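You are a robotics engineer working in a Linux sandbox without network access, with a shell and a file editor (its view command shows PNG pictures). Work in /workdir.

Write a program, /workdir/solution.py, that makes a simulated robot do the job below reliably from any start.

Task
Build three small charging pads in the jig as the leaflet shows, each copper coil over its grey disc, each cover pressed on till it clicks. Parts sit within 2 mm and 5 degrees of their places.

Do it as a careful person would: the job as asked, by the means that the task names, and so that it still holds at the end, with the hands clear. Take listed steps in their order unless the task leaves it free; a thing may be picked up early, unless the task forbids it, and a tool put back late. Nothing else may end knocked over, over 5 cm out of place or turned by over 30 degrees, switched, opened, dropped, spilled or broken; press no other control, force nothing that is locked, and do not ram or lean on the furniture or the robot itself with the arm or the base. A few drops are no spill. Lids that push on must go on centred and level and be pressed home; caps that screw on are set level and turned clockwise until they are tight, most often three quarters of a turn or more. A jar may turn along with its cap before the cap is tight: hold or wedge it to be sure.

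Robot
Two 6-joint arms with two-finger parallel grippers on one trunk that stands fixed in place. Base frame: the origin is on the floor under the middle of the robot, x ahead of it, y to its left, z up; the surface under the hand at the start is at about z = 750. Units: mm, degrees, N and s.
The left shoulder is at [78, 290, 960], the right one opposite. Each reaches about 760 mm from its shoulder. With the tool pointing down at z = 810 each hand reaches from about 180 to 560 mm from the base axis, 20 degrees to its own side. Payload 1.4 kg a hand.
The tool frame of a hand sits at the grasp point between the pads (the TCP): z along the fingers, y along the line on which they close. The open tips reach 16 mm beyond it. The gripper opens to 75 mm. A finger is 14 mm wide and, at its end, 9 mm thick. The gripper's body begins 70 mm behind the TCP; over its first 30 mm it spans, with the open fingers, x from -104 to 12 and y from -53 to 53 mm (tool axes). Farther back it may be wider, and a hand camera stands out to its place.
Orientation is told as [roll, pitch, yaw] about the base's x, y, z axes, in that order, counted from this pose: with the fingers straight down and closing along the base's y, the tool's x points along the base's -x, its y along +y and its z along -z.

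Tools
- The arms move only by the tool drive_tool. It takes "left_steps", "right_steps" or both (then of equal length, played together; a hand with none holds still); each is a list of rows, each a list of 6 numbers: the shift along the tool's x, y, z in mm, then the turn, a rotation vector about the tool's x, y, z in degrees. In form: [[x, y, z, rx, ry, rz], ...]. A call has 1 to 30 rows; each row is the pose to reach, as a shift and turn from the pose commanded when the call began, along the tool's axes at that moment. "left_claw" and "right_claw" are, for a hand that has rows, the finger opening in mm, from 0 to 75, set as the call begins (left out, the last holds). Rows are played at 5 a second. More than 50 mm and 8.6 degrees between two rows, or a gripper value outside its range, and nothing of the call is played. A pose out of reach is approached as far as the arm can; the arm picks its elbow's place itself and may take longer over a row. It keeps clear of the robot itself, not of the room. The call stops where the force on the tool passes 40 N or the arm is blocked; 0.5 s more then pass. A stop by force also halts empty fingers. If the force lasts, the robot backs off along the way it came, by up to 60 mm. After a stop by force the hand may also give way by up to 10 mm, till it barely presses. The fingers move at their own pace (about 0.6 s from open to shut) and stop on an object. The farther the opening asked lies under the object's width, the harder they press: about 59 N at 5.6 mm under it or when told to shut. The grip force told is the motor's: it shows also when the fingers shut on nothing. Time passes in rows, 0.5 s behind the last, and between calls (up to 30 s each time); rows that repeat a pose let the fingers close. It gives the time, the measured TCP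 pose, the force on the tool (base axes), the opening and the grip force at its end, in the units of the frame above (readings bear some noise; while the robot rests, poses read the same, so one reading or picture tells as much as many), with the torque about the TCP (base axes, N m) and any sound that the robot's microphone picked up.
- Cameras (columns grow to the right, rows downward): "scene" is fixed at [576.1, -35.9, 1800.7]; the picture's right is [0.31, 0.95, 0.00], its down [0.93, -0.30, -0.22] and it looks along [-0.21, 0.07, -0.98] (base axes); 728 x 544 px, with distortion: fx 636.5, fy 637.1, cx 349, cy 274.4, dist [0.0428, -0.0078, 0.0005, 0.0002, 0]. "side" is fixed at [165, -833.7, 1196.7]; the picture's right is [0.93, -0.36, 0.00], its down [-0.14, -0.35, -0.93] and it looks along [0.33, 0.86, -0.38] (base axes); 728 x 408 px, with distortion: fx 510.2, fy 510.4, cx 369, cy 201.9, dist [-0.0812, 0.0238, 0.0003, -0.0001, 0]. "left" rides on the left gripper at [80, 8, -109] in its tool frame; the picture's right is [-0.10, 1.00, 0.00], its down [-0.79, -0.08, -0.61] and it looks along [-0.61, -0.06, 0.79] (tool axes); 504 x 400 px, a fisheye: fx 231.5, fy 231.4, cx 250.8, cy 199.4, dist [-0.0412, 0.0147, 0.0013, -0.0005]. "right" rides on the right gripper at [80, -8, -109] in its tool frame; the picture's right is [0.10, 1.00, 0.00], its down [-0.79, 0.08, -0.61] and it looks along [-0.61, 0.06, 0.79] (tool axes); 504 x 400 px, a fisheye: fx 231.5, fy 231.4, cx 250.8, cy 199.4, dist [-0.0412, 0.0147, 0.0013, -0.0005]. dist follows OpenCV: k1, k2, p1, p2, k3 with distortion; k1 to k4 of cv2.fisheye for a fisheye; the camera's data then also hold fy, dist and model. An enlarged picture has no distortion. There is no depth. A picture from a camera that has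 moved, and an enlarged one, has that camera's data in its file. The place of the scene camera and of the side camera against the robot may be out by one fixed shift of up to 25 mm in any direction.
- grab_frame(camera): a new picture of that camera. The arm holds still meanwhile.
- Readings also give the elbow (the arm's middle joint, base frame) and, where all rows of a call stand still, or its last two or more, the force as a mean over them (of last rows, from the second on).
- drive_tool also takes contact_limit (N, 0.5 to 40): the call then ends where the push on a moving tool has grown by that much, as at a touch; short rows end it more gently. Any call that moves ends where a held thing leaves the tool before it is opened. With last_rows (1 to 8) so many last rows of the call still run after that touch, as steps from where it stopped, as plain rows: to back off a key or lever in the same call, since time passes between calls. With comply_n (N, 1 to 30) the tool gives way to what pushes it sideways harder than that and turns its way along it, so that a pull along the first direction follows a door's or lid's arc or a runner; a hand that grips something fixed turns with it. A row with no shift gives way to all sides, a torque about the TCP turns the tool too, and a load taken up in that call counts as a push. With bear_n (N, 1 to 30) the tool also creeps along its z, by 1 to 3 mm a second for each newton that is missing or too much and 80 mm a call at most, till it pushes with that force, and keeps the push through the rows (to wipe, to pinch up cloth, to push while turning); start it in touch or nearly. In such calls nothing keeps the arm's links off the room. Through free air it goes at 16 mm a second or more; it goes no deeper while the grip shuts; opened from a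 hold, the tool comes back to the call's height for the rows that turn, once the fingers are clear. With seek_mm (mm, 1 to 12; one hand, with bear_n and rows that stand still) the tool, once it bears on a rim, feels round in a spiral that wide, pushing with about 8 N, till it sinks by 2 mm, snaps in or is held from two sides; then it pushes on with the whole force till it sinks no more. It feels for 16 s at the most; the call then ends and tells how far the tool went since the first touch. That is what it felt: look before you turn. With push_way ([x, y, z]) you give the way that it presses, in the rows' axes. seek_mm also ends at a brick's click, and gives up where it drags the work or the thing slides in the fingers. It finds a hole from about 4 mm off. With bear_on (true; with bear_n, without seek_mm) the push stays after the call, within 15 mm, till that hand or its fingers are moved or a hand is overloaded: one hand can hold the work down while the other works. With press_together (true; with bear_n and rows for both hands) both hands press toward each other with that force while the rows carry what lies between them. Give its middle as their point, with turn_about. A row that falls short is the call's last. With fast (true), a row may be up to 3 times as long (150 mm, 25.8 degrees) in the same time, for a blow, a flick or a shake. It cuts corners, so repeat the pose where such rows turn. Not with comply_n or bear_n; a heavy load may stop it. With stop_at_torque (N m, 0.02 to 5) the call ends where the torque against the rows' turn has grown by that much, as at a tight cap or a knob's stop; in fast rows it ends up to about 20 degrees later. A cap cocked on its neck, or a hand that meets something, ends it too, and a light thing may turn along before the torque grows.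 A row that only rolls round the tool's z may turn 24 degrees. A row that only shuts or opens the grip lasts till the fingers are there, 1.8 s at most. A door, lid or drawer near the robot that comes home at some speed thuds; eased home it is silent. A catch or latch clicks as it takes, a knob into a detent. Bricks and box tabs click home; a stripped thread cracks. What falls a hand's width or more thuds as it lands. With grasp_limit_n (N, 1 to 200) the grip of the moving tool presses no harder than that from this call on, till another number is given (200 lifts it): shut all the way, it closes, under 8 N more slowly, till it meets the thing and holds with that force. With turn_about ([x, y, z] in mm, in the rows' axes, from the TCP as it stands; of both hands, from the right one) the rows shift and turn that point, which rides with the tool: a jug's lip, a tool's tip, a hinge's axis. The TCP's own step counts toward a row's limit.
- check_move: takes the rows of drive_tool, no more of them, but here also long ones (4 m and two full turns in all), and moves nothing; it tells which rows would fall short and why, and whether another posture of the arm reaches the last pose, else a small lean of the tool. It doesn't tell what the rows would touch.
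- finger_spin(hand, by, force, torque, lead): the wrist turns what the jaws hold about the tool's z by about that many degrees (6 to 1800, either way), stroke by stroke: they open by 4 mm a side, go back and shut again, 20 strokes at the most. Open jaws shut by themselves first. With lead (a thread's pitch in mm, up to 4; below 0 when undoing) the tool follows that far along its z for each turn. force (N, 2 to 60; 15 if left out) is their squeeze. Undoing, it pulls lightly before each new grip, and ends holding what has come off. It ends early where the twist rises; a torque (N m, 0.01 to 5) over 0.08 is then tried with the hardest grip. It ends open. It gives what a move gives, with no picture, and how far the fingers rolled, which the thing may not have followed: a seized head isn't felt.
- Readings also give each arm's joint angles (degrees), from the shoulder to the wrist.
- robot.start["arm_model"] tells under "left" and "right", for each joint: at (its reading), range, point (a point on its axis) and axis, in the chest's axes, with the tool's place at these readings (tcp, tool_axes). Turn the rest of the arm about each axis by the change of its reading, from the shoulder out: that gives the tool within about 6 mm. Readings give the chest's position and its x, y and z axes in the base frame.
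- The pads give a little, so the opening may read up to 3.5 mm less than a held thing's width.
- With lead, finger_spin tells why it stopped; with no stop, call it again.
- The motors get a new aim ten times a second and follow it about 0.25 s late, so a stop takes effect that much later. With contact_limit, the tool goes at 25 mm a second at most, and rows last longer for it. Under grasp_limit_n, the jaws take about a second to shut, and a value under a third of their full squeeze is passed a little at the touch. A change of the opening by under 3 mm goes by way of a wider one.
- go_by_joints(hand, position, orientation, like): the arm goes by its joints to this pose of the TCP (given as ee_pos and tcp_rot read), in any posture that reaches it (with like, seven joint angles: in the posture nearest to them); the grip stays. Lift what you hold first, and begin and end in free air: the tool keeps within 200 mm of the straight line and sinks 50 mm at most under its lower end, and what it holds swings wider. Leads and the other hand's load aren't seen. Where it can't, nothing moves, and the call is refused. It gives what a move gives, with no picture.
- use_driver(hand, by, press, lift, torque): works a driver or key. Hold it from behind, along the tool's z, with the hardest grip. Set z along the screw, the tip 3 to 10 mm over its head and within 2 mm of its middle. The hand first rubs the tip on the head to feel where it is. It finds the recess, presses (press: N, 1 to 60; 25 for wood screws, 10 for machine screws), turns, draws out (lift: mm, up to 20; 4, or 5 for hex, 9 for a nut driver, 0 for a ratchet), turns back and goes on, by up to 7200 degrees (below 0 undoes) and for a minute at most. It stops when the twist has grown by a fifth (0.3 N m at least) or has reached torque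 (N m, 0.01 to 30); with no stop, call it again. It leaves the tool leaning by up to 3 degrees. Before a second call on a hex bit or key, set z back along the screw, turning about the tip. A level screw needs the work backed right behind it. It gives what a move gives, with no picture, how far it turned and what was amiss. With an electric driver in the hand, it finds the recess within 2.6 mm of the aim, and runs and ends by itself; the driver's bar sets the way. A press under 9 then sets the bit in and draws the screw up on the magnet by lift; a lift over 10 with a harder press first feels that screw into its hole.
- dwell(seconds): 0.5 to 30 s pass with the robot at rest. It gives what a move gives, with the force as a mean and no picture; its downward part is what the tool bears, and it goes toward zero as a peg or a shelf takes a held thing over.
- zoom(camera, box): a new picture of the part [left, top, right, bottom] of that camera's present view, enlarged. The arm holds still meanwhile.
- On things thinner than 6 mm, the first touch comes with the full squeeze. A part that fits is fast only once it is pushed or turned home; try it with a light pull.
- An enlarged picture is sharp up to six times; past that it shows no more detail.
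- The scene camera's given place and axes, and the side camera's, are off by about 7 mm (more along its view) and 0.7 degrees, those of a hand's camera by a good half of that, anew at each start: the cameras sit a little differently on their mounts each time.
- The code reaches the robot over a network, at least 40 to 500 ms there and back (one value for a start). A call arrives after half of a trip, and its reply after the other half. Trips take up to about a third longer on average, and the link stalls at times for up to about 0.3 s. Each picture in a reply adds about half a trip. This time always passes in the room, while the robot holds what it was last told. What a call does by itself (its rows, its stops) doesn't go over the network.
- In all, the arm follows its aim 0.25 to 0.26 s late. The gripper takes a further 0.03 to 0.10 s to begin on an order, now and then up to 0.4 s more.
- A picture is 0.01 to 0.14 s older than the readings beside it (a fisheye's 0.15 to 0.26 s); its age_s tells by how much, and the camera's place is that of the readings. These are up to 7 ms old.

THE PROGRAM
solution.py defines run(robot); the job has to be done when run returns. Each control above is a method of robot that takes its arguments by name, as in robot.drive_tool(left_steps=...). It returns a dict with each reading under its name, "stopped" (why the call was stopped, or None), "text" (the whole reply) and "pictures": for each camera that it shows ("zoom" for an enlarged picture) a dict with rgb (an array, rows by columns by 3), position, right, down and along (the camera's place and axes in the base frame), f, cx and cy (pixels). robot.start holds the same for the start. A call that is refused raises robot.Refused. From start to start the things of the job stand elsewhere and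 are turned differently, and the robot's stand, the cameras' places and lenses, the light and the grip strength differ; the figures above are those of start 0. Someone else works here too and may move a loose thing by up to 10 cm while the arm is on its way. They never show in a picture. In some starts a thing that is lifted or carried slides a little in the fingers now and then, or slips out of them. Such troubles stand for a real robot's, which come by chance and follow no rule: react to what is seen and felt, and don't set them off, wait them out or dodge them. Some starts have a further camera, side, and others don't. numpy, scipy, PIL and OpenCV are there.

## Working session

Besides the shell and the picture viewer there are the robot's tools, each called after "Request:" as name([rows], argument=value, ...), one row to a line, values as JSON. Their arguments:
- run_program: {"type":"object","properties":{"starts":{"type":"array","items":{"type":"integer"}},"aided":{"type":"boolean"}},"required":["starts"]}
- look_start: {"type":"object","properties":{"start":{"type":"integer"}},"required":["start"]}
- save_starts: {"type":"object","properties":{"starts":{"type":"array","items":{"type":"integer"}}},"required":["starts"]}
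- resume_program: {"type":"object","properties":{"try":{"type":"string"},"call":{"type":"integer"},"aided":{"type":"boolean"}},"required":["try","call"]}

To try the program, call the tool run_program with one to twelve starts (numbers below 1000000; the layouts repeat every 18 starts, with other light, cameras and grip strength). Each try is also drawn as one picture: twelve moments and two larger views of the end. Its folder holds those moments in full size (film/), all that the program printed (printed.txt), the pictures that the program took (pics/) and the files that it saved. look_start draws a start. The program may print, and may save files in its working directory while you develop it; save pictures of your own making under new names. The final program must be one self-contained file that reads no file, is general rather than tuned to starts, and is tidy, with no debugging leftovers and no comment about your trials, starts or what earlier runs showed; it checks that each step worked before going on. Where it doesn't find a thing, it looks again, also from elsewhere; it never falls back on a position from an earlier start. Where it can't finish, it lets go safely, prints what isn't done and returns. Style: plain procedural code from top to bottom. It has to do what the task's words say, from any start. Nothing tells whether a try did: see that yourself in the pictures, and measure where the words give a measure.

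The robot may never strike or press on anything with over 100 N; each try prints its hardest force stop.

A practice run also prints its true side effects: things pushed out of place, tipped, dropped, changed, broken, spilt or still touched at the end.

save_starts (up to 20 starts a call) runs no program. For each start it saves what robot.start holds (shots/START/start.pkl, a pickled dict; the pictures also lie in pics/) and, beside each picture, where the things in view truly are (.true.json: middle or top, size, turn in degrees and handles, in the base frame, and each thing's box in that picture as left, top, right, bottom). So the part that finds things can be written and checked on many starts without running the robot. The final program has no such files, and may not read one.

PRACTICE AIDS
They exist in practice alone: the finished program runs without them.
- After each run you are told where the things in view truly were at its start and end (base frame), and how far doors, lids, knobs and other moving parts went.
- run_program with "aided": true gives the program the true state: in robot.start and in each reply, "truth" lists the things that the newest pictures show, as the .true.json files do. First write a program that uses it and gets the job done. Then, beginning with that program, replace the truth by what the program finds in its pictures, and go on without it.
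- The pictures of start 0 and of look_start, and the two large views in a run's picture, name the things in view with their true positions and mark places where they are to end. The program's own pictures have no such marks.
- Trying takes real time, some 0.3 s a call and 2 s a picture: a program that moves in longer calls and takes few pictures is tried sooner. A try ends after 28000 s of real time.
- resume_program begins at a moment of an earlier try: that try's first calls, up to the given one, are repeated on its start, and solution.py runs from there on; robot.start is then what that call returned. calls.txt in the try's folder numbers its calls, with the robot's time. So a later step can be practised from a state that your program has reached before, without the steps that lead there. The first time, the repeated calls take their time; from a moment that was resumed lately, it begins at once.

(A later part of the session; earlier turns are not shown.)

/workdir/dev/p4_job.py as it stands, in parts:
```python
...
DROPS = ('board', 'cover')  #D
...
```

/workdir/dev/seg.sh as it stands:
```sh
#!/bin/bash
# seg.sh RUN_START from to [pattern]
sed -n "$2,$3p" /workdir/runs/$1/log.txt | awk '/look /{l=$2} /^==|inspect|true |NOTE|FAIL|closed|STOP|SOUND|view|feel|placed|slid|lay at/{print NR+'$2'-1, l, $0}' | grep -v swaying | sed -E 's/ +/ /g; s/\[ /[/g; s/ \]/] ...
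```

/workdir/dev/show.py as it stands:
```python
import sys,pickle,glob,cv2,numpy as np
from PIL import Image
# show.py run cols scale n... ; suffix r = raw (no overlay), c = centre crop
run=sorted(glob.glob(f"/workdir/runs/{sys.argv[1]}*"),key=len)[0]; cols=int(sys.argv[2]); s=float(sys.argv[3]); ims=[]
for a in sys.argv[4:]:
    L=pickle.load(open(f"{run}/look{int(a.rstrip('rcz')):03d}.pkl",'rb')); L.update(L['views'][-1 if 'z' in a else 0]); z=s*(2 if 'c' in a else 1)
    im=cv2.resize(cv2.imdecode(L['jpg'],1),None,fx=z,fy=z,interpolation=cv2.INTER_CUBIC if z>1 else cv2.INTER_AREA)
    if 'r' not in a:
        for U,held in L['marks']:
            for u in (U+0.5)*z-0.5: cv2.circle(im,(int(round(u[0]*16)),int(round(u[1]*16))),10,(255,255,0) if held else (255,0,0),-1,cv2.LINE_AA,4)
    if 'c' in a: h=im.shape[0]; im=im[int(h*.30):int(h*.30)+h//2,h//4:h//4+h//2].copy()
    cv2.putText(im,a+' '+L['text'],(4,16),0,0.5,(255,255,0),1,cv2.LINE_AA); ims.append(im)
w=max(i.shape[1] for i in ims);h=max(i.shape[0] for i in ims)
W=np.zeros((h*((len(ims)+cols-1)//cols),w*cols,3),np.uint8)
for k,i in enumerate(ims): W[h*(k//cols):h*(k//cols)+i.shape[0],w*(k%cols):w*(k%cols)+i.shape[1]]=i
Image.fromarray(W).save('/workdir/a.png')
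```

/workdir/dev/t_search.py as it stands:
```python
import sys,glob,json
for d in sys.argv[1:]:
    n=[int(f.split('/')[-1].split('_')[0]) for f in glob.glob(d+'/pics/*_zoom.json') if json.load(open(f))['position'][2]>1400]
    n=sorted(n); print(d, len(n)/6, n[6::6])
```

```bash
cd /workdir; sed -n 973,1050p runs/036_start120/log.txt | sed -E 's/ +/ /g; s/\[ /[/g' | cut -c1-150; python dev/show.py 036_start120 3 0.9 241 244 248 250 252 253
```

```text
== cover [373.44 12.03 774.16] to [371.02 46.84] left (0, 0, -20, 0, 4.4) 70 1482.1
 move 1493.8s dq [-1.31 6.16 -18.85 18.02 1.96 49.75] miss [0.09 -0.06 0.15 0.07 0.05 -0.06] [-1.06 0.35 -0.06]
 look 243 l 0.58 0.58 off [0.32 0.22 0.24 -0.17 -0.13 0.01] pe:0.84/29 di:0.23/24 co:0.53/41 bo:0.50/92 ji:0.60/355 co:0.64/131 co:0.79/155 co:0.72/12
 move 1498.3s dq [-0.09 2.78 4.12 -6.95 -0.22 0.29] miss [0.02 -0.17 0.59 -0.38 0.02 0.11] [-0.92 0.69 -1.11]
 look 244 l 0.57 0.58 off [-0.55 -0.9 0.13 0.04 -0.01 -0.04] pe:0.78/114 di:0.46/46 co:0.56/102 bo:0.53/328 ji:0.56/674 co:0.73/148 co:0.72/524 co:0.5
 servo [-1.44 0.23 1.1 0.02 -0.05 -0.03]
 servo [-1.44 0.23 -14.9 0.02 -0.05 -0.03]
 move 1504.3s dq [-0.24 1.99 0. -1.62 -0.32 -0.37] miss [-0.07 -0.6 -0.06 0.35 -0.34 -0.1 ] [0.13 -0.7 4.82]
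 true ferrite disc [366, -60, 773] yaw -68.0 tilt 0
 look 245 l 0.57 0.58 off [-0.27 -0.24 -0.2 -0.04 0.05 -0.08] pe:0.78/115 di:0.47/26 co:0.56/78 bo:0.54/304 ji:0.56/671 co:0.73/138 co:0.70/535 co:0.5
 servo [-0.3 -1.01 -4.56 -0.37 0.59 0.13]
 move 1508.7s dq [0. 0.6 0. -0.31 0.28 0. ] miss [0.1 -0.43 -0.23 0.45 -0.2 -0.1 ] [-0.44 -1.28 4.25]
 look 246 l 0.58 0.59 off [0.37 0.37 0.1 -0.05 0.06 0.15] pe:0.79/114 di:0.48/26 co:0.55/77 bo:0.54/303 ji:0.57/670 co:0.76/139 co:0.70/536 co:0.57/22
 servo [-0.15 -1.05 -4.32 -0.28 0.63 0.19]
 move 1513.1s dq [0. 0. 0.97 -1.09 0.33 0.46] miss [-0.04 -0.1 -0.73 0.67 -0.33 -0.28] [0.71 -1.41 3.87]
 look 247 l 0.58 0.59 off [-0.72 0.34 0.22 0.16 0.19 -0.1 ] pe:0.79/114 di:0.48/26 co:0.55/77 bo:0.54/301 ji:0.56/669 co:0.76/131 co:0.70/536 co:0.57/
 servo [-0.18 -1.11 -4.09 -0.32 0.59 0.07]
 move 1517.6s dq [0. 0. 0.92 -1.03 0.34 0.38] miss [-0.05 -0.09 -0.74 0.86 -0.41 -0.33] [0.08 -0.97 4.04]
 look 248 l 0.57 0.58 off [-0.15 -0.15 0.01 0.04 -0.03 -0.01] pe:0.79/114 di:0.47/26 co:0.56/77 bo:0.54/294 ji:0.56/667 co:0.73/137 co:0.70/536 co:0.5
 servo [-0.22 -1.15 -4. -0.39 0.54 -0.01]
 move 1522.1s dq [0. 0.53 0. -0.23 0.29 0. ] miss [0.04 -0.48 -0.09 0.4 -0.31 0.03] [-0.64 -1. 4.09]
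 true ferrite disc [367, -60, 773] yaw -68.0 tilt 0
 look 249 l 0.57 0.58 off [0.58 -0.03 0.02 -0.1 -0.12 0.01] pe:0.78/114 di:0.45/26 co:0.55/79 bo:0.54/297 ji:0.56/666 co:0.74/137 co:0.69/536 co:0.57/
 servo [-0.15 -1.2 -4.09 -0.38 0.53 -0.03]
 move 1526.5s dq [0. 0.55 0. -0.22 0.28 0. ] miss [0.01 -0.58 0.04 0.15 -0.2 0.02] [0.14 -1.03 4.08]
 look 250 l 0.57 0.58 off [-0.13 -0.03 -0.03 -0.03 0.08 -0. ] pe:0.79/114 di:0.43/26 co:0.55/79 bo:0.54/297 ji:0.56/666 co:0.74/137 co:0.69/536 co:0.5
 servo [-0.1 -1.24 -4.12 -0.4 0.54 -0.03]
 move 1530.7s dq [0. 0.55 0. -0.21 0.28 0. ] miss [0.01 -0.49 -0.08 0.22 -0.26 -0.09] [0.08 -1.16 3.9 ]
 true circuit board [332, -60, 774] yaw -90.0 tilt 0
 true copper coil [367, -60, 775] yaw -116.0 tilt 0
 look 251 l 0.58 0.58 off [-0.04 0.07 0.14 -0.02 -0.01 0.1 ] pe:0.79/115 di:0.45/26 co:0.55/79 bo:0.55/297 ji:0.57/664 co:0.74/135 co:0.69/536 co:0.58
 servo [-0.06 -1.28 -4.09 -0.43 0.56 -0.02]
 move 1535.2s dq [0. 0.55 0. -0.19 0.28 0. ] miss [0.05 -0.56 0.01 0.19 -0.27 -0.04] [-0.27 -1.3 4.08]
 look 252 l 0.57 0.59 off [0.37 0.16 -0.02 0.01 0.02 0.03] pe:0.78/114 di:0.45/26 co:0.54/77 bo:0.54/299 ji:0.57/661 co:0.75/136 co:0.69/536 co:0.58/2
 servo [-0. -1.34 -4.09 -0.42 0.58 0.05]
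 move 1540.4s dq [-0.01 -2.01 -2.23 4.27 0. -0.02] miss [-0.06 0.36 -0.2 -0.03 0.13 -0.04] [0.77 0.38 -1.91]
 jump miss [-0.01 -0.02 0.06 -0.1 0.08 0. ]
 look 253 l 0.55 0.57 off [-0.39 -0.17 -0.21 0.04 -0.01 -0. ] pe:0.79/111 di:0.47/49 co:0.56/99 bo:0.55/334 ji:0.56/635 co:0.74/145 co:0.70/240 sh:0.3
 inspect [0.75 0.72 0.72 0.72 0.72 0.55] [-0.05 0.03 0.04 0.06 0.07 0.06] 
== cover [373.37 12.2 774.38] to [371.15 46.99] left (0, 0, 0, 0, 4.4) 68 1541.3
 move 1549.1s dq [-1.79 1.36 -8.95 7.53 0.63 -1.62] miss [-0.02 0.3 0.22 -0.11 0.54 0.19] [0.24 1.93 -3.19]
 look 255 l 0.58 0.58 off [1.35 0.58 0.1 -0.07 -0.09 0.03] pe:0.83/52 di:0.26/26 co:0.55/46 bo:0.53/102 ji:0.60/397 co:0.59/138 co:0.80/176 co:0.71/16
 move 1554.0s dq [0.1 2.22 4.25 -6.66 -0.76 -0.08] miss [-0.19 0.51 0.61 -0.29 0.02 -0.11] [-1.61 3.28 -5.77]
 look 256 l 0.58 0.60 off [-0.41 -1.41 -0.11 0.07 -0.15 -0.16] pe:0.80/128 di:0.33/78 co:0.47/135 bo:0.52/350 ji:0.57/578 co:0.81/20 co:0.74/149 co:0.
 servo [-1.66 2.6 5.86 0.67 0.62 0.02]
 move 1559.4s dq [0. -0.88 0. 0. 0. 0.36] miss [0.11 -0.38 -0.01 -0.14 0.03 0.24] [0.72 -1.67 2.47]
 look 257 l 0.59 0.60 off [0.02 1. 0.1 -0.05 0.09 0.18] pe:0.78/128 di:0.31/82 co:0.49/144 bo:0.53/345 ji:0.55/539 co:0.74/151 co:0.76/545 co:0.74/233
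 servo [0.58 -0.57 -2.77 -0.29 -0.28 -0.66]
 servo [0.58 -0.57 -18.77 -0.29 -0.28 -0.66]
 move 1564.8s dq [0. 2.47 0. -1.59 -0.19 -0.92] miss [-0.01 -0.61 -0.1 0.16 0.06 0.08] [1.39 -0.89 4.69]
 look 258 l 0.58 0.60 off [0.07 -0.13 0.16 -0.11 -0.07 -0.1 ] pe:0.78/125 di:0.30/79 co:0.43/122 bo:0.54/328 ji:0.54/544 co:0.81/22 co:0.76/129 co:0.7
 servo [1.3 -1.33 -4.9 -0.2 0.1 0.25]
 move 1569.3s dq [0. 0. 1.19 -1.08 0. 0.31] miss [0.06 -0.33 -0.56 0.43 0.08 -0.23] [1.47 -1.33 4.51]
 look 259 l 0.58 0.60 off [-0.07 0.33 0.01 -0.02 0.14 0.05] pe:0.79/125 di:0.32/79 co:0.44/121 bo:0.54/325 ji:0.54/548 co:0.80/22 co:0.76/129 co:0.74/
 servo [1.24 -1.32 -4.59 -0.37 -0.03 0.19]
 move 1573.7s dq [0. 0.64 0. 0. 0. 0.26] miss [-0.02 -0.59 -0.12 0.13 -0.1 -0.09] [1.23 -1.16 4.68]
 look 260 l 0.58 0.59 off [0.02 0.15 -0.03 0.1 0. 0. ] pe:0.79/126 di:0.31/77 co:0.43/123 bo:0.54/326 ji:0.54/549 co:0.80/21 co:0.76/129 co:0.74/560 c
 servo [1.13 -1.35 -4.74 -0.26 0.04 -0.01]
 move 1578.1s dq [0. 0. 1.14 -1.06 0. 0.11] miss [0.03 -0.05 -1.01 0.84 -0.01 0.03] [1.47 -1.58 4.44]
 look 261 l 0.58 0.59 off [-0.21 0.47 0.01 0.01 0.04 0.02] pe:0.80/124 di:0.31/77 co:0.44/121 bo:0.55/325 ji:0.54/549 co:0.80/21 co:0.75/128 co:0.74/5
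 servo [1.01 -1.38 -4.5 -0.36 -0. -0.13]
 move 1582.3s dq [0. 0.62 0. 0. 0. 0. ] miss [0.01 -0.62 -0.01 0.15 -0.01 -0. ] [0.81 -0.81 4.51]
 look 262 l 0.58 0.59 off [0.5 -0.29 -0.03 -0.06 -0.07 0.01] pe:0.81/124 di:0.32/77 co:0.44/122 bo:0.55/325 ji:0.55/548 co:0.81/21 co:0.74/129 co:0.74
 servo [1.01 -1.36 -4.66 -0.32 0.04 -0.14]
 move 1586.7s dq [0. 0.64 0. 0. 0. 0.12] miss [-0.04 -0.67 0.04 -0. -0.02 0.04] [1.44 -0.96 4.55]
 look 263 l 0.58 0.60 off [-0.22 -0.15 -0.01 0.03 0.04 -0.02] pe:0.79/124 di:0.31/79 co:0.44/120 bo:0.55/325 ji:0.55/551 co:0.81/21 co:0.76/129 co:0.7
 servo [0.87 -1.39 -4.73 -0.29 0.07 -0.32]
 move 1591.0s dq [0. 0.65 0. -0.16 0. -0.41] miss [0.03 -0.42 -0.4 0.38 -0.02 -0.07] [1.14 -1.26 4.57]
 look 264 l 0.58 0.59 off [0.13 0.28 0. -0.03 -0.01 0.02] pe:0.79/125 di:0.32/79 co:0.44/119 bo:0.55/325 ji:0.54/548 co:0.81/22 co:0.75/129 co:0.74/56
 servo [1.21 -1.38 -4.61 -0.29 0.15 0.17]
 move 1595.4s dq [0. 0. 1.12 -1. 0. 0.25] miss [-0.07 -0.48 -0.22 0.22 -0.06 -0.11] [1.44 -0.75 4.3 ]
 look 265 l 0.58 0.59 off [-0.26 -0.29 -0. 0.05 -0.01 -0. ] pe:0.79/126 di:0.32/77 co:0.44/121 bo:0.55/325 ji:0.55/551 co:0.80/22 co:0.75/127 co:0.74/
 servo [0.98 -1.36 -4.37 -0.57 -0.05 -0.06]
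 move 1600.5s dq [-0.01 -1.87 -2.38 4.29 -0. -0.02] miss [0.02 0.12 0.16 -0.11 -0.08 0. ] [-0.73 0.14 -1.42]
 jump miss [-0.03 -0.01 0.01 -0.07 0.08 -0.02]
 look 266 l 0.55 0.57 off [0.11 -0.22 -0.18 -0.01 0.07 -0. ] pe:0.77/134 di:0.29/84 co:0.50/146 bo:0.52/342 ji:0.58/555 co:0.73/156 co:0.74/255 sh:0.3
 inspect [0.78 0.75 0.75 0.75 0.75 0.54] [0. -0.01 0.02 0.01 0.19 0.02] 
== cover [373.4 12.19 774.43] to [371.17 46.98] left (5, 0, -20, 0, 4.4) 74 1601.5
```

View /workdir/a.png

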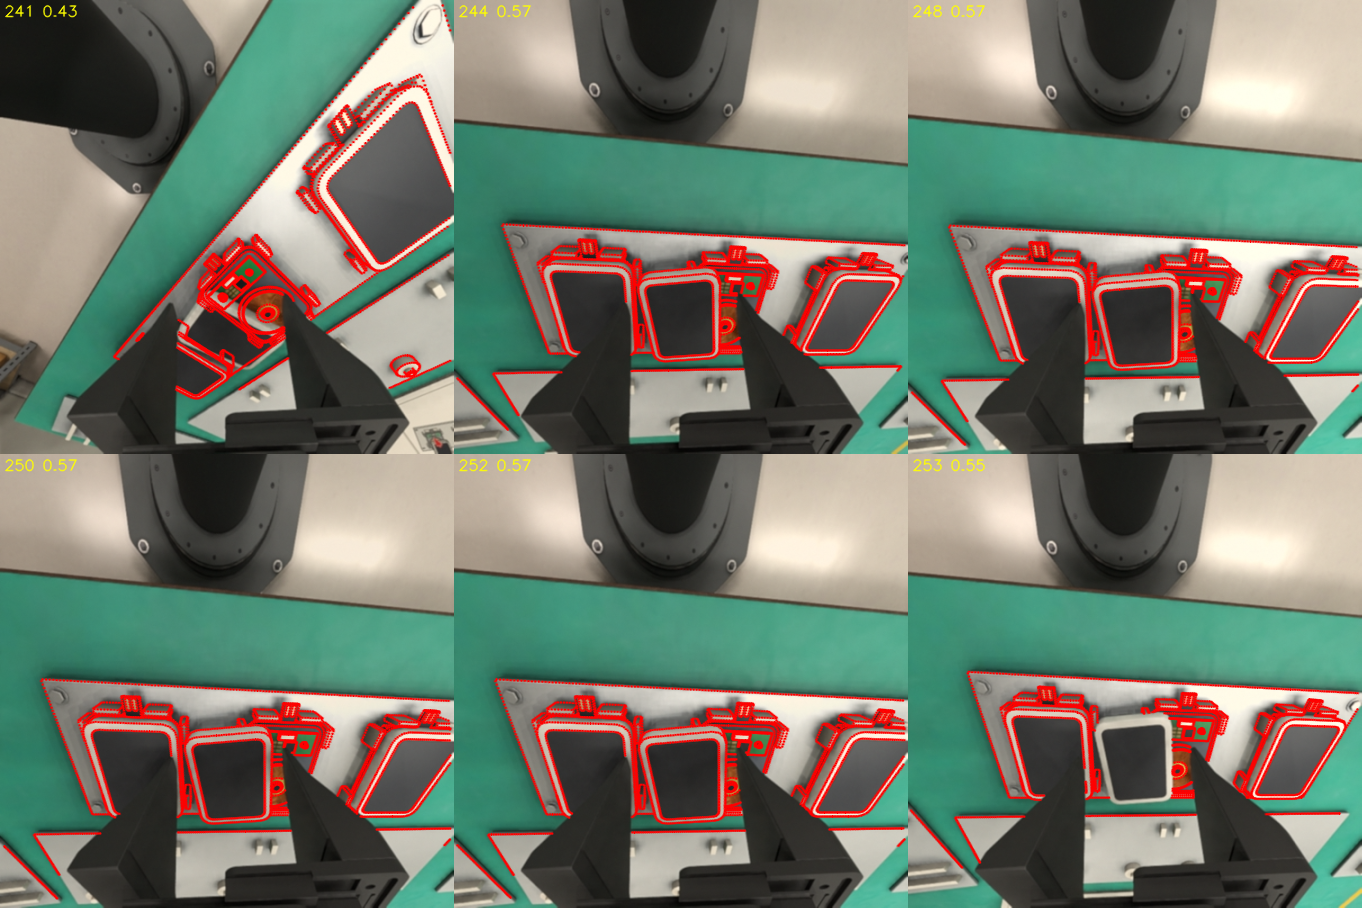

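```bash
cd /workdir; cmp solution.py dev/sol_035.txt && echo same; grep -c "DROPS\|#D" solution.py
```

```text
same
0
```

Request:
run_program(starts=[124,125,126,127,128,129,130,131,132,133,134,135])

```text
start 124: the program ran to its end; ended at 1494 s after 710 calls; force stops 0; side effects: none; picture: runs/037_start124/film.png
truly, at the start (base frame, mm): bottom shell middle [417.0, 228.0, 771.0], turned 1.0 degrees; ferrite disc middle [594.0, 122.0, 767.0], turned -90.0 degrees; copper coil middle [594.0, -106.0, 767.0], turned -90.0 degrees; circuit board middle [517.0, 32.0, 768.0], turned -90.0 degrees; bottom shell middle [517.0, 229.0, 771.0], turned 1.0 degrees; ferrite disc middle [594.0, 46.0, 767.0], turned -90.0 degrees; copper coil middle [594.0, -182.0, 767.0], turned -90.0 degrees; circuit board middle [517.0, -68.0, 768.0], turned -90.0 degrees; bottom shell middle [617.0, 230.0, 771.0], turned 1.0 degrees; ferrite disc middle [594.0, -30.0, 767.0], turned -90.0 degrees; copper coil middle [594.0, -258.0, 767.0], turned -90.0 degrees; circuit board middle [517.0, -168.0, 768.0], turned -90.0 degrees; top cover middle [373.0, -380.0, 771.0], turned 1.0 degrees; top cover middle [473.0, -378.0, 771.0], turned 1.0 degrees; top cover middle [573.0, -376.0, 771.0], turned 1.0 degrees; post cap middle [375.0, 395.0, 757.0], turned -90.0 degrees
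truly, at the end (base frame, mm): bottom shell middle [400.0, -60.0, 773.0], turned -90.0 degrees; ferrite disc middle [416.0, -160.0, 773.0], turned -106.0 degrees; copper coil middle [417.0, -160.0, 775.0], turned -101.0 degrees; circuit board middle [382.0, 41.0, 774.0], turned -90.0 degrees; bottom shell middle [400.0, -160.0, 773.0], turned -90.0 degrees; ferrite disc middle [417.0, 40.0, 773.0], turned -66.0 degrees; copper coil middle [417.0, -60.0, 775.0], turned -102.0 degrees; circuit board middle [382.0, -60.0, 774.0], turned -90.0 degrees; bottom shell middle [400.0, 40.0, 773.0], turned -90.0 degrees; ferrite disc middle [417.0, -60.0, 773.0], turned -123.0 degrees; copper coil middle [417.0, 41.0, 775.0], turned -103.0 degrees; circuit board middle [381.0, -161.0, 774.0], turned -90.0 degrees; top cover middle [406.0, 40.0, 776.0], turned -90.0 degrees; top cover middle [406.0, -60.0, 776.0], turned -90.0 degrees; top cover middle [406.0, -160.0, 776.0], turned -90.0 degrees; post cap middle [375.0, 395.0, 757.0], turned -90.0 degrees
Pad 1 is built.
Pad 2 is built.
Pad 3 is built.

start 125: the program ran to its end; ended at 1097 s after 643 calls; force stops 0; side effects: none; picture: runs/037_start125/film.png
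truly, at the start (base frame, mm): bottom shell middle [380.0, 241.0, 771.0], turned 5.0 degrees; ferrite disc middle [540.0, 130.0, 767.0], turned -90.0 degrees; copper coil middle [540.0, -98.0, 767.0], turned -90.0 degrees; circuit board middle [463.0, 40.0, 768.0], turned -90.0 degrees; bottom shell middle [480.0, 250.0, 771.0], turned 5.0 degrees; ferrite disc middle [540.0, 54.0, 767.0], turned -90.0 degrees; copper coil middle [540.0, -174.0, 767.0], turned -90.0 degrees; circuit board middle [463.0, -60.0, 768.0], turned -90.0 degrees; bottom shell middle [579.0, 259.0, 771.0], turned 5.0 degrees; ferrite disc middle [540.0, -22.0, 767.0], turned -90.0 degrees; copper coil middle [540.0, -250.0, 767.0], turned -90.0 degrees; circuit board middle [463.0, -160.0, 768.0], turned -90.0 degrees; top cover middle [368.0, -376.0, 771.0], turned 0.0 degrees; top cover middle [468.0, -377.0, 771.0], turned 0.0 degrees; top cover middle [568.0, -378.0, 771.0], turned 0.0 degrees; post cap middle [325.0, 395.0, 757.0], turned -90.0 degrees
truly, at the end (base frame, mm): bottom shell middle [350.0, 40.0, 773.0], turned -90.0 degrees; ferrite disc middle [366.0, 40.0, 773.0], turned -69.0 degrees; copper coil middle [366.0, -160.0, 775.0], turned -102.0 degrees; circuit board middle [331.0, 40.0, 774.0], turned -91.0 degrees; bottom shell middle [350.0, -160.0, 773.0], turned -90.0 degrees; ferrite disc middle [367.0, -60.0, 773.0], turned -57.0 degrees; copper coil middle [367.0, -60.0, 775.0], turned -102.0 degrees; circuit board middle [332.0, -59.0, 774.0], turned -90.0 degrees; bottom shell middle [350.0, -60.0, 773.0], turned -90.0 degrees; ferrite disc middle [366.0, -160.0, 773.0], turned -122.0 degrees; copper coil middle [366.0, 40.0, 775.0], turned -98.0 degrees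; circuit board middle [332.0, -160.0, 774.0], turned -90.0 degrees; top cover middle [356.0, 40.0, 776.0], turned -90.0 degrees; top cover middle [356.0, -60.0, 776.0], turned -90.0 degrees; top cover middle [356.0, -160.0, 776.0], turned -90.0 degrees; arm collar middle [325.0, 515.0, 765.0], turned -90.0 degrees
Pad 1 is built.
Pad 2 is built.
Pad 3 is built.

start 126: the program ran to its end; ended at 1088 s after 676 calls; force stops 0; side effects: none; picture: runs/037_start126/film.png
truly, at the start (base frame, mm): bottom shell middle [365.0, 333.0, 771.0], turned -4.0 degrees; ferrite disc middle [526.0, 177.0, 767.0], turned -89.0 degrees; copper coil middle [528.0, -51.0, 767.0], turned -89.0 degrees; circuit board middle [450.0, 86.0, 768.0], turned -89.0 degrees; bottom shell middle [465.0, 327.0, 771.0], turned -4.0 degrees; ferrite disc middle [527.0, 101.0, 767.0], turned -89.0 degrees; copper coil middle [529.0, -127.0, 767.0], turned -89.0 degrees; circuit board middle [451.0, -14.0, 768.0], turned -89.0 degrees; bottom shell middle [564.0, 320.0, 771.0], turned -4.0 degrees; ferrite disc middle [527.0, 25.0, 767.0], turned -89.0 degrees; copper coil middle [529.0, -203.0, 767.0], turned -89.0 degrees; circuit board middle [452.0, -114.0, 768.0], turned -89.0 degrees; top cover middle [364.0, -322.0, 771.0], turned -4.0 degrees; top cover middle [464.0, -329.0, 771.0], turned -4.0 degrees; top cover middle [563.0, -336.0, 771.0], turned -4.0 degrees; peg board middle [498.0, -13.0, 761.0], turned -89.0 degrees
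truly, at the end (base frame, mm): bottom shell middle [350.0, 90.0, 773.0], turned -91.0 degrees; ferrite disc middle [366.0, 90.0, 773.0], turned -75.0 degrees; copper coil middle [367.0, 91.0, 775.0], turned -116.0 degrees; circuit board middle [332.0, 90.0, 774.0], turned -91.0 degrees; bottom shell middle [350.0, -10.0, 773.0], turned -90.0 degrees; ferrite disc middle [366.0, -10.0, 773.0], turned -67.0 degrees; copper coil middle [366.0, -110.0, 775.0], turned -109.0 degrees; circuit board middle [331.0, -10.0, 774.0], turned -90.0 degrees; bottom shell middle [350.0, -110.0, 773.0], turned -90.0 degrees; ferrite disc middle [367.0, -110.0, 773.0], turned -57.0 degrees; copper coil middle [366.0, -9.0, 775.0], turned -99.0 degrees; circuit board middle [331.0, -110.0, 774.0], turned -90.0 degrees; top cover middle [356.0, 90.0, 776.0], turned -89.0 degrees; top cover middle [356.0, -10.0, 776.0], turned -90.0 degrees; top cover middle [356.0, -110.0, 776.0], turned -90.0 degrees; post cap middle [325.0, 445.0, 757.0], turned -90.0 degrees
Pad 1 is built.
Pad 2 is built.
Pad 3 is built.

start 127: the program ran to its end; ended at 1179 s after 653 calls; force stops 0; side effects: none; picture: runs/037_start127/film.png
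truly, at the start (base frame, mm): bottom shell middle [389.0, 327.0, 771.0], turned -6.0 degrees; ferrite disc middle [588.0, 194.0, 767.0], turned -90.0 degrees; copper coil middle [586.0, -34.0, 767.0], turned -90.0 degrees; circuit board middle [510.0, 105.0, 768.0], turned -90.0 degrees; bottom shell middle [488.0, 317.0, 771.0], turned -6.0 degrees; ferrite disc middle [587.0, 118.0, 767.0], turned -90.0 degrees; copper coil middle [585.0, -110.0, 767.0], turned -90.0 degrees; circuit board middle [509.0, 5.0, 768.0], turned -90.0 degrees; bottom shell middle [588.0, 307.0, 771.0], turned -6.0 degrees; ferrite disc middle [586.0, 42.0, 767.0], turned -90.0 degrees; copper coil middle [585.0, -186.0, 767.0], turned -90.0 degrees; circuit board middle [508.0, -95.0, 768.0], turned -90.0 degrees; top cover middle [411.0, -331.0, 771.0], turned 8.0 degrees; top cover middle [510.0, -316.0, 771.0], turned 8.0 degrees; top cover middle [609.0, -302.0, 771.0], turned 8.0 degrees; shell board middle [489.0, 323.0, 758.0], turned -96.0 degrees
truly, at the end (base frame, mm): bottom shell middle [400.0, -110.0, 773.0], turned -90.0 degrees; ferrite disc middle [416.0, 90.0, 773.0], turned -82.0 degrees; copper coil middle [416.0, -110.0, 775.0], turned -120.0 degrees; circuit board middle [381.0, 91.0, 774.0], turned -91.0 degrees; bottom shell middle [400.0, -10.0, 773.0], turned -90.0 degrees; ferrite disc middle [416.0, -111.0, 773.0], turned -79.0 degrees; copper coil middle [416.0, 91.0, 775.0], turned -105.0 degrees; circuit board middle [382.0, -10.0, 774.0], turned -91.0 degrees; bottom shell middle [400.0, 90.0, 773.0], turned -91.0 degrees; ferrite disc middle [417.0, -10.0, 773.0], turned -59.0 degrees; copper coil middle [417.0, -10.0, 775.0], turned -102.0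 degrees; circuit board middle [381.0, -111.0, 774.0], turned -90.0 degrees; top cover middle [406.0, 90.0, 776.0], turned 90.0 degrees; top cover middle [406.0, -10.0, 776.0], turned -90.0 degrees; top cover middle [596.0, -304.0, 771.0], turned 8.0 degrees; post cap middle [375.0, 445.0, 757.0], turned -90.0 degrees
Pad 1 is built.
Pad 2 is built.
Pad 3 is not done, it lacks: cover

start 128: the program ran to its end; ended at 1405 s after 761 calls; force stops 0; side effects: none; picture: runs/037_start128/film.png
truly, at the start (base frame, mm): bottom shell middle [405.0, 317.0, 771.0], turned 3.0 degrees; ferrite disc middle [578.0, 193.0, 767.0], turned -90.0 degrees; copper coil middle [579.0, -35.0, 767.0], turned -90.0 degrees; circuit board middle [501.0, 103.0, 768.0], turned -90.0 degrees; bottom shell middle [505.0, 322.0, 771.0], turned 3.0 degrees; ferrite disc middle [578.0, 117.0, 767.0], turned -90.0 degrees; copper coil middle [579.0, -111.0, 767.0], turned -90.0 degrees; circuit board middle [501.0, 3.0, 768.0], turned -90.0 degrees; bottom shell middle [605.0, 327.0, 771.0], turned 3.0 degrees; ferrite disc middle [578.0, 41.0, 767.0], turned -90.0 degrees; copper coil middle [579.0, -187.0, 767.0], turned -90.0 degrees; circuit board middle [502.0, -97.0, 768.0], turned -90.0 degrees; top cover middle [399.0, -314.0, 771.0], turned 3.0 degrees; top cover middle [499.0, -308.0, 771.0], turned 3.0 degrees; top cover middle [598.0, -303.0, 771.0], turned 3.0 degrees; shell board middle [505.0, 329.0, 758.0], turned -87.0 degrees
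truly, at the end (base frame, mm): bottom shell middle [400.0, -110.0, 773.0], turned -90.0 degrees; ferrite disc middle [417.0, 90.0, 773.0], turned -79.0 degrees; copper coil middle [416.0, -110.0, 775.0], turned -125.0 degrees; circuit board middle [382.0, 90.0, 774.0], turned -90.0 degrees; bottom shell middle [400.0, -9.0, 773.0], turned -90.0 degrees; ferrite disc middle [416.0, -111.0, 773.0], turned -98.0 degrees; copper coil middle [417.0, 90.0, 775.0], turned -101.0 degrees; circuit board middle [382.0, -9.0, 774.0], turned -90.0 degrees; bottom shell middle [400.0, 90.0, 773.0], turned -89.0 degrees; ferrite disc middle [417.0, -9.0, 773.0], turned -59.0 degrees; copper coil middle [417.0, -9.0, 775.0], turned -103.0 degrees; circuit board middle [382.0, -110.0, 774.0], turned -90.0 degrees; top cover middle [406.0, 90.0, 776.0], turned 89.0 degrees; top cover middle [406.0, -10.0, 776.0], turned -90.0 degrees; top cover middle [406.0, -110.0, 776.0], turned 90.0 degrees; post cap middle [375.0, 445.0, 757.0], turned -90.0 degrees
Pad 1 is built.
Pad 2 is built.
Pad 3 is built.

start 129: the program ran to its end; ended at 1329 s after 789 calls; force stops 0; side effects: none; picture: runs/037_start129/film.png
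truly, at the start (base frame, mm): bottom shell middle [383.0, 365.0, 771.0], turned 5.0 degrees; ferrite disc middle [587.0, 217.0, 767.0], turned -89.0 degrees; copper coil middle [591.0, -11.0, 767.0], turned -89.0 degrees; circuit board middle [511.0, 125.0, 768.0], turned -89.0 degrees; bottom shell middle [482.0, 374.0, 771.0], turned 5.0 degrees; ferrite disc middle [588.0, 141.0, 767.0], turned -89.0 degrees; copper coil middle [592.0, -87.0, 767.0], turned -89.0 degrees; circuit board middle [513.0, 25.0, 768.0], turned -89.0 degrees; bottom shell middle [582.0, 383.0, 771.0], turned 5.0 degrees; ferrite disc middle [590.0, 65.0, 767.0], turned -89.0 degrees; copper coil middle [593.0, -163.0, 767.0], turned -89.0 degrees; circuit board middle [515.0, -75.0, 768.0], turned -89.0 degrees; top cover middle [461.0, -283.0, 771.0], turned 3.0 degrees; top cover middle [561.0, -278.0, 771.0], turned 3.0 degrees; top cover middle [661.0, -274.0, 771.0], turned 3.0 degrees; shell board middle [482.0, 380.0, 758.0], turned -85.0 degrees
truly, at the end (base frame, mm): bottom shell middle [400.0, -60.0, 773.0], turned -90.0 degrees; ferrite disc middle [417.0, 140.0, 773.0], turned -81.0 degrees; copper coil middle [417.0, -60.0, 775.0], turned -121.0 degrees; circuit board middle [381.0, 140.0, 774.0], turned -90.0 degrees; bottom shell middle [400.0, 140.0, 773.0], turned -90.0 degrees; ferrite disc middle [417.0, 41.0, 773.0], turned -78.0 degrees; copper coil middle [417.0, 41.0, 775.0], turned -121.0 degrees; circuit board middle [382.0, 41.0, 774.0], turned -90.0 degrees; bottom shell middle [400.0, 41.0, 773.0], turned -90.0 degrees; ferrite disc middle [417.0, -60.0, 773.0], turned -52.0 degrees; copper coil middle [416.0, 140.0, 775.0], turned -72.0 degrees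; circuit board middle [382.0, -59.0, 774.0], turned -90.0 degrees; top cover middle [406.0, 140.0, 776.0], turned -90.0 degrees; top cover middle [406.0, 41.0, 776.0], turned -90.0 degrees; top cover middle [406.0, -60.0, 776.0], turned 90.0 degrees; post cap middle [375.0, 495.0, 757.0], turned -90.0 degrees
Pad 1 is built.
Pad 2 is built.
Pad 3 is built.

start 130: the program ran to its end; ended at 953 s after 587 calls; force stops 0; side effects: none; picture: runs/037_start130/film.png
truly, at the start (base frame, mm): bottom shell middle [299.0, 305.0, 771.0], turned -3.0 degrees; ferrite disc middle [493.0, 192.0, 767.0], turned -89.0 degrees; copper coil middle [495.0, -36.0, 767.0], turned -89.0 degrees; circuit board middle [417.0, 101.0, 768.0], turned -89.0 degrees; bottom shell middle [399.0, 300.0, 771.0], turned -3.0 degrees; ferrite disc middle [494.0, 116.0, 767.0], turned -89.0 degrees; copper coil middle [496.0, -112.0, 767.0], turned -89.0 degrees; circuit board middle [418.0, 1.0, 768.0], turned -89.0 degrees; bottom shell middle [499.0, 295.0, 771.0], turned -3.0 degrees; ferrite disc middle [494.0, 40.0, 767.0], turned -89.0 degrees; copper coil middle [497.0, -188.0, 767.0], turned -89.0 degrees; circuit board middle [419.0, -99.0, 768.0], turned -89.0 degrees; top cover middle [264.0, -307.0, 771.0], turned -1.0 degrees; top cover middle [364.0, -308.0, 771.0], turned -1.0 degrees; top cover middle [464.0, -309.0, 771.0], turned -1.0 degrees; shell board middle [399.0, 307.0, 758.0], turned -93.0 degrees
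truly, at the end (base frame, mm): bottom shell middle [300.0, -110.0, 773.0], turned -90.0 degrees; ferrite disc middle [317.0, 91.0, 773.0], turned -72.0 degrees; copper coil middle [317.0, -110.0, 775.0], turned -123.0 degrees; circuit board middle [282.0, 91.0, 774.0], turned -90.0 degrees; bottom shell middle [300.0, 90.0, 773.0], turned -90.0 degrees; ferrite disc middle [317.0, -9.0, 773.0], turned -64.0 degrees; copper coil middle [317.0, -9.0, 775.0], turned -109.0 degrees; circuit board middle [281.0, -10.0, 774.0], turned -90.0 degrees; bottom shell middle [300.0, -10.0, 773.0], turned -90.0 degrees; ferrite disc middle [317.0, -110.0, 773.0], turned -56.0 degrees; copper coil middle [317.0, 90.0, 775.0], turned -101.0 degrees; circuit board middle [282.0, -110.0, 774.0], turned -90.0 degrees; top cover middle [306.0, 90.0, 776.0], turned -90.0 degrees; top cover middle [306.0, -10.0, 776.0], turned -90.0 degrees; top cover middle [306.0, -110.0, 776.0], turned -90.0 degrees; post cap middle [275.0, 445.0, 757.0], turned -90.0 degrees
Pad 1 is built.
Pad 2 is built.
Pad 3 is built.

start 131: the program ran to its end; ended at 1436 s after 705 calls; force stops 0; side effects: none; picture: runs/037_start131/film.png
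truly, at the start (base frame, mm): bottom shell middle [356.0, 268.0, 771.0], turned -1.0 degrees; ferrite disc middle [540.0, 145.0, 767.0], turned -90.0 degrees; copper coil middle [540.0, -83.0, 767.0], turned -90.0 degrees; circuit board middle [463.0, 55.0, 768.0], turned -90.0 degrees; bottom shell middle [456.0, 265.0, 771.0], turned -1.0 degrees; ferrite disc middle [540.0, 69.0, 767.0], turned -90.0 degrees; copper coil middle [540.0, -159.0, 767.0], turned -90.0 degrees; circuit board middle [463.0, -45.0, 768.0], turned -90.0 degrees; bottom shell middle [556.0, 263.0, 771.0], turned -1.0 degrees; ferrite disc middle [540.0, -7.0, 767.0], turned -90.0 degrees; copper coil middle [540.0, -235.0, 767.0], turned -90.0 degrees; circuit board middle [463.0, -145.0, 768.0], turned -90.0 degrees; top cover middle [404.0, -374.0, 771.0], turned 1.0 degrees; top cover middle [504.0, -372.0, 771.0], turned 1.0 degrees; top cover middle [604.0, -370.0, 771.0], turned 1.0 degrees; post cap middle [325.0, 395.0, 757.0], turned -90.0 degrees
truly, at the end (base frame, mm): bottom shell middle [350.0, -160.0, 773.0], turned -90.0 degrees; copper coil middle [366.0, -160.0, 775.0], turned -113.0 degrees; circuit board middle [332.0, 39.0, 774.0], turned -89.0 degrees; bottom shell middle [350.0, -60.0, 773.0], turned -90.0 degrees; ferrite disc middle [366.0, -59.0, 773.0], turned -61.0 degrees; copper coil middle [367.0, -59.0, 775.0], turned -104.0 degrees; circuit board middle [331.0, -59.0, 774.0], turned -90.0 degrees; bottom shell middle [350.0, 40.0, 773.0], turned -90.0 degrees; ferrite disc middle [366.0, -159.0, 773.0], turned -124.0 degrees; copper coil middle [366.0, 39.0, 775.0], turned -93.0 degrees; circuit board middle [331.0, -160.0, 774.0], turned -90.0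 degrees; top cover middle [356.0, 40.0, 776.0], turned -90.0 degrees; top cover middle [356.0, -60.0, 776.0], turned -90.0 degrees; top cover middle [356.0, -160.0, 776.0], turned 90.0 degrees; arm collar middle [325.0, 515.0, 765.0], turned -90.0 degrees; post cap middle [325.0, 395.0, 757.0], turned -90.0 degrees
Pad 1 is built.
Pad 2 is built.
Pad 3 is built.

start 132: the program ran to its end; ended at 1317 s after 680 calls; force stops 0; side effects: none; picture: runs/037_start132/film.png
truly, at the start (base frame, mm): bottom shell middle [373.0, 256.0, 771.0], turned 1.0 degrees; ferrite disc middle [542.0, 141.0, 767.0], turned -91.0 degrees; copper coil middle [539.0, -87.0, 767.0], turned -91.0 degrees; circuit board middle [464.0, 52.0, 768.0], turned -91.0 degrees; bottom shell middle [473.0, 257.0, 771.0], turned 1.0 degrees; ferrite disc middle [541.0, 65.0, 767.0], turned -91.0 degrees; copper coil middle [538.0, -163.0, 767.0], turned -91.0 degrees; circuit board middle [463.0, -48.0, 768.0], turned -91.0 degrees; bottom shell middle [573.0, 259.0, 771.0], turned 1.0 degrees; ferrite disc middle [540.0, -11.0, 767.0], turned -91.0 degrees; copper coil middle [537.0, -239.0, 767.0], turned -91.0 degrees; circuit board middle [461.0, -148.0, 768.0], turned -91.0 degrees; top cover middle [328.0, -371.0, 771.0], turned 4.0 degrees; top cover middle [427.0, -364.0, 771.0], turned 4.0 degrees; top cover middle [527.0, -357.0, 771.0], turned 4.0 degrees; post cap middle [325.0, 395.0, 757.0], turned -90.0 degrees
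truly, at the end (base frame, mm): bottom shell middle [350.0, -160.0, 773.0], turned -90.0 degrees; ferrite disc middle [367.0, 41.0, 773.0], turned -71.0 degrees; copper coil middle [366.0, -160.0, 775.0], turned -125.0 degrees; circuit board middle [332.0, 40.0, 774.0], turned -90.0 degrees; bottom shell middle [350.0, -60.0, 773.0], turned -90.0 degrees; ferrite disc middle [367.0, -59.0, 773.0], turned -63.0 degrees; copper coil middle [366.0, -59.0, 775.0], turned -110.0 degrees; circuit board middle [332.0, -59.0, 774.0], turned -90.0 degrees; bottom shell middle [350.0, 40.0, 773.0], turned -90.0 degrees; ferrite disc middle [366.0, -160.0, 773.0], turned -121.0 degrees; copper coil middle [367.0, 41.0, 775.0], turned -100.0 degrees; circuit board middle [331.0, -160.0, 774.0], turned -90.0 degrees; top cover middle [356.0, 40.0, 776.0], turned -90.0 degrees; top cover middle [356.0, -60.0, 776.0], turned -90.0 degrees; top cover middle [356.0, -160.0, 776.0], turned -90.0 degrees; arm collar middle [325.0, 515.0, 765.0], turned -90.0 degrees
Pad 1 is built.
Pad 2 is built.
Pad 3 is built.

start 133: the program ran to its end; ended at 1123 s after 674 calls; force stops 0; side effects: none; picture: runs/037_start133/film.png
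truly, at the start (base frame, mm): bottom shell middle [422.0, 323.0, 771.0], turned 0.0 degrees; ferrite disc middle [588.0, 176.0, 767.0], turned -89.0 degrees; copper coil middle [591.0, -52.0, 767.0], turned -89.0 degrees; circuit board middle [512.0, 85.0, 768.0], turned -89.0 degrees; bottom shell middle [522.0, 323.0, 771.0], turned 0.0 degrees; ferrite disc middle [589.0, 100.0, 767.0], turned -89.0 degrees; copper coil middle [593.0, -128.0, 767.0], turned -89.0 degrees; circuit board middle [514.0, -15.0, 768.0], turned -89.0 degrees; bottom shell middle [622.0, 323.0, 771.0], turned 0.0 degrees; ferrite disc middle [590.0, 24.0, 767.0], turned -89.0 degrees; copper coil middle [594.0, -204.0, 767.0], turned -89.0 degrees; circuit board middle [515.0, -115.0, 768.0], turned -89.0 degrees; top cover middle [370.0, -310.0, 771.0], turned 0.0 degrees; top cover middle [470.0, -309.0, 771.0], turned 0.0 degrees; top cover middle [570.0, -308.0, 771.0], turned 0.0 degrees; cover board middle [470.0, -310.0, 758.0], turned -90.0 degrees
truly, at the end (base frame, mm): bottom shell middle [400.0, -110.0, 773.0], turned -90.0 degrees; ferrite disc middle [417.0, 90.0, 773.0], turned -78.0 degrees; copper coil middle [417.0, -110.0, 775.0], turned -113.0 degrees; circuit board middle [382.0, 90.0, 774.0], turned -89.0 degrees; bottom shell middle [400.0, -10.0, 773.0], turned -90.0 degrees; ferrite disc middle [417.0, -110.0, 773.0], turned -68.0 degrees; copper coil middle [417.0, 90.0, 775.0], turned -101.0 degrees; circuit board middle [382.0, -10.0, 774.0], turned -90.0 degrees; bottom shell middle [400.0, 90.0, 773.0], turned -90.0 degrees; ferrite disc middle [417.0, -10.0, 773.0], turned -58.0 degrees; copper coil middle [417.0, -10.0, 775.0], turned -101.0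 degrees; circuit board middle [382.0, -110.0, 774.0], turned -90.0 degrees; top cover middle [406.0, 90.0, 776.0], turned 90.0 degrees; top cover middle [406.0, -10.0, 776.0], turned -90.0 degrees; top cover middle [406.0, -110.0, 776.0], turned -90.0 degrees; post cap middle [375.0, 445.0, 757.0], turned -90.0 degrees
Pad 1 is built.
Pad 2 is built.
Pad 3 is built.

start 134: the program ran to its end; ended at 1310 s after 655 calls; force stops 0; side effects: none; picture: runs/037_start134/film.png
truly, at the start (base frame, mm): bottom shell middle [366.0, 376.0, 771.0], turned -5.0 degrees; ferrite disc middle [596.0, 218.0, 767.0], turned -91.0 degrees; copper coil middle [592.0, -10.0, 767.0], turned -91.0 degrees; circuit board middle [517.0, 129.0, 768.0], turned -91.0 degrees; bottom shell middle [466.0, 367.0, 771.0], turned -5.0 degrees; ferrite disc middle [595.0, 142.0, 767.0], turned -91.0 degrees; copper coil middle [590.0, -86.0, 767.0], turned -91.0 degrees; circuit board middle [515.0, 29.0, 768.0], turned -91.0 degrees; bottom shell middle [565.0, 357.0, 771.0], turned -5.0 degrees; ferrite disc middle [593.0, 66.0, 767.0], turned -91.0 degrees; copper coil middle [589.0, -162.0, 767.0], turned -91.0 degrees; circuit board middle [514.0, -71.0, 768.0], turned -91.0 degrees; top cover middle [371.0, -277.0, 771.0], turned 0.0 degrees; top cover middle [471.0, -277.0, 771.0], turned 0.0 degrees; top cover middle [571.0, -277.0, 771.0], turned 0.0 degrees; cover board middle [471.0, -277.0, 758.0], turned -90.0 degrees
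truly, at the end (base frame, mm): bottom shell middle [400.0, 140.0, 773.0], turned -90.0 degrees; ferrite disc middle [417.0, 140.0, 773.0], turned -83.0 degrees; copper coil middle [416.0, -60.0, 775.0], turned -121.0 degrees; circuit board middle [381.0, 140.0, 774.0], turned -90.0 degrees; bottom shell middle [400.0, 40.0, 773.0], turned -90.0 degrees; ferrite disc middle [416.0, 40.0, 773.0], turned -77.0 degrees; copper coil middle [416.0, 140.0, 775.0], turned -82.0 degrees; circuit board middle [381.0, 40.0, 774.0], turned -90.0 degrees; bottom shell middle [400.0, -60.0, 773.0], turned -90.0 degrees; ferrite disc middle [416.0, -60.0, 773.0], turned -77.0 degrees; copper coil middle [417.0, 40.0, 775.0], turned -101.0 degrees; circuit board middle [382.0, -61.0, 774.0], turned -89.0 degrees; top cover middle [406.0, 140.0, 776.0], turned -90.0 degrees; top cover middle [406.0, 40.0, 776.0], turned 90.0 degrees; top cover middle [406.0, -60.0, 776.0], turned 90.0 degrees; post cap middle [375.0, 495.0, 757.0], turned -90.0 degrees
Pad 1 is built.
Pad 2 is built.
Pad 3 is built.

start 135: the program ran to its end; ended at 1148 s after 610 calls; force stops 0; side effects: none; picture: runs/037_start135/film.png
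truly, at the start (base frame, mm): bottom shell middle [360.0, 283.0, 771.0], turned 2.0 degrees; ferrite disc middle [532.0, 130.0, 767.0], turned -89.0 degrees; copper coil middle [534.0, -98.0, 767.0], turned -89.0 degrees; circuit board middle [455.0, 39.0, 768.0], turned -89.0 degrees; bottom shell middle [460.0, 286.0, 771.0], turned 2.0 degrees; ferrite disc middle [532.0, 54.0, 767.0], turned -89.0 degrees; copper coil middle [534.0, -174.0, 767.0], turned -89.0 degrees; circuit board middle [456.0, -61.0, 768.0], turned -89.0 degrees; bottom shell middle [560.0, 289.0, 771.0], turned 2.0 degrees; ferrite disc middle [533.0, -22.0, 767.0], turned -89.0 degrees; copper coil middle [535.0, -250.0, 767.0], turned -89.0 degrees; circuit board middle [457.0, -161.0, 768.0], turned -89.0 degrees; top cover middle [310.0, -370.0, 771.0], turned 0.0 degrees; top cover middle [410.0, -370.0, 771.0], turned 0.0 degrees; top cover middle [510.0, -371.0, 771.0], turned 0.0 degrees; post cap middle [325.0, 395.0, 757.0], turned -90.0 degrees
truly, at the end (base frame, mm): bottom shell middle [350.0, -160.0, 773.0], turned -90.0 degrees; ferrite disc middle [367.0, 40.0, 773.0], turned -70.0 degrees; copper coil middle [367.0, -160.0, 775.0], turned -112.0 degrees; circuit board middle [332.0, 41.0, 774.0], turned -90.0 degrees; bottom shell middle [350.0, 40.0, 773.0], turned -90.0 degrees; ferrite disc middle [367.0, -59.0, 773.0], turned -64.0 degrees; copper coil middle [367.0, -60.0, 775.0], turned -102.0 degrees; circuit board middle [332.0, -59.0, 774.0], turned -90.0 degrees; bottom shell middle [350.0, -60.0, 773.0], turned -90.0 degrees; ferrite disc middle [367.0, -160.0, 773.0], turned -122.0 degrees; copper coil middle [367.0, 41.0, 775.0], turned -101.0 degrees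; circuit board middle [332.0, -160.0, 774.0], turned -90.0 degrees; top cover middle [356.0, 40.0, 776.0], turned -90.0 degrees; top cover middle [356.0, -60.0, 776.0], turned -90.0 degrees; top cover middle [356.0, -160.0, 776.0], turned -90.0 degrees; post cap middle [325.0, 395.0, 757.0], turned -90.0 degrees
Pad 1 is built.
Pad 2 is built.
Pad 3 is built.
```

```bash
cd /workdir; ls runs/037_start127 | head; ls runs/037_start127/pics | tail -5; wc -l runs/037_start127/calls.txt; tail -150 runs/037_start127/calls.txt | cut -c1-110 | awk 'NR%1==0' | grep -v zoom | tail -75; cat dev/t_around.py
```

```text
calls.txt
film
film.png
pics
printed.txt
solution.py
697_zoom.png
704_zoom.json
704_zoom.png
705_zoom.json
705_zoom.png
653 runs/037_start127/calls.txt
506 896.1 s drive_tool
509 899.8 s drive_tool
512 903.5 s drive_tool
515 907.3 s drive_tool
518 910.9 s drive_tool
521 914.6 s drive_tool
524 918.4 s drive_tool
527 923.1 s drive_tool
528 924.0 s go_by_joints
531 929.4 s drive_tool
533 934.0 s drive_tool
536 939.2 s drive_tool
539 943.1 s drive_tool
542 946.5 s drive_tool
543 949.6 s drive_tool
546 956.0 s drive_tool
549 963.9 s drive_tool
552 971.0 s drive_tool
555 975.9 s drive_tool
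558 981.2 s drive_tool
559 982.5 s drive_tool
560 985.5 s drive_tool
563 996.2 s drive_tool
564 1001.9 s drive_tool
565 1007.6 s drive_tool
567 1010.9 s drive_tool
570 1014.8 s drive_tool
573 1017.4 s drive_tool
574 1020.5 s drive_tool
577 1028.3 s drive_tool
580 1034.5 s drive_tool
583 1040.0 s drive_tool
586 1044.2 s drive_tool
589 1048.3 s drive_tool
592 1052.6 s drive_tool
595 1056.9 s drive_tool
598 1061.0 s drive_tool
599 1063.0 s drive_tool
600 1064.1 s drive_tool
601 1067.2 s drive_tool
604 1077.0 s drive_tool
606 1080.4 s drive_tool
609 1084.5 s drive_tool
612 1087.3 s drive_tool
615 1090.0 s drive_tool
616 1093.1 s drive_tool
619 1101.4 s drive_tool
622 1107.0 s drive_tool
625 1112.7 s drive_tool
628 1117.3 s drive_tool
631 1121.8 s drive_tool
632 1123.8 s drive_tool
633 1125.5 s drive_tool
634 1128.6 s drive_tool
637 1138.8 s drive_tool
639 1142.2 s drive_tool
642 1146.1 s drive_tool
645 1149.6 s drive_tool
646 1152.5 s drive_tool
647 1155.7 s drive_tool
648 1158.3 s drive_tool
649 1161.4 s drive_tool
652 1172.0 s drive_tool
653 1178.6 s drive_tool
import sys,glob,json,cv2,numpy as np
rows=[]
for a in sys.argv[1:]:
    d,n=a.split(':'); n=int(n); d='/workdir/runs/'+d
    F=sorted((int(f.split('/')[-1].split('_')[0]),f) for f in glob.glob(d+'/pics/*_zoom.json'))
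    hand=[(k,f) for k,f in F if json.load(open(f))['position'][2]<1400]
    pick=[x for x in hand if x[0]<n][-4:][::-1][::2][::-1]+[x for x in hand if x[0]<n][-2:-1]+[x for x in hand if x[0]>n][:1]
    ims=[]
    for k,f in pick:
        im=cv2.resize(cv2.imread(f[:-4]+'png'),(330,330),interpolation=cv2.INTER_AREA); cv2.putText(im,d[-3:]+' #%d'%k,(4,16),0,0.55,(0,255,255),2); ims.append(im)
    rows.append(np.hstack(ims))
cv2.imwrite('/workdir/a.png',np.vstack(rows))
```

```bash
cd /workdir; python dev/t_search.py runs/037_* 2>&1 | tail -20
```

```text
runs/037_start124 1.0 []
runs/037_start125 1.0 []
runs/037_start126 1.0 []
runs/037_start127 1.0 []
runs/037_start128 1.0 []
runs/037_start129 2.0 [48]
runs/037_start130 1.0 []
runs/037_start131 1.0 []
runs/037_start132 1.0 []
runs/037_start133 1.0 []
runs/037_start134 1.0 []
runs/037_start135 1.0 []
```

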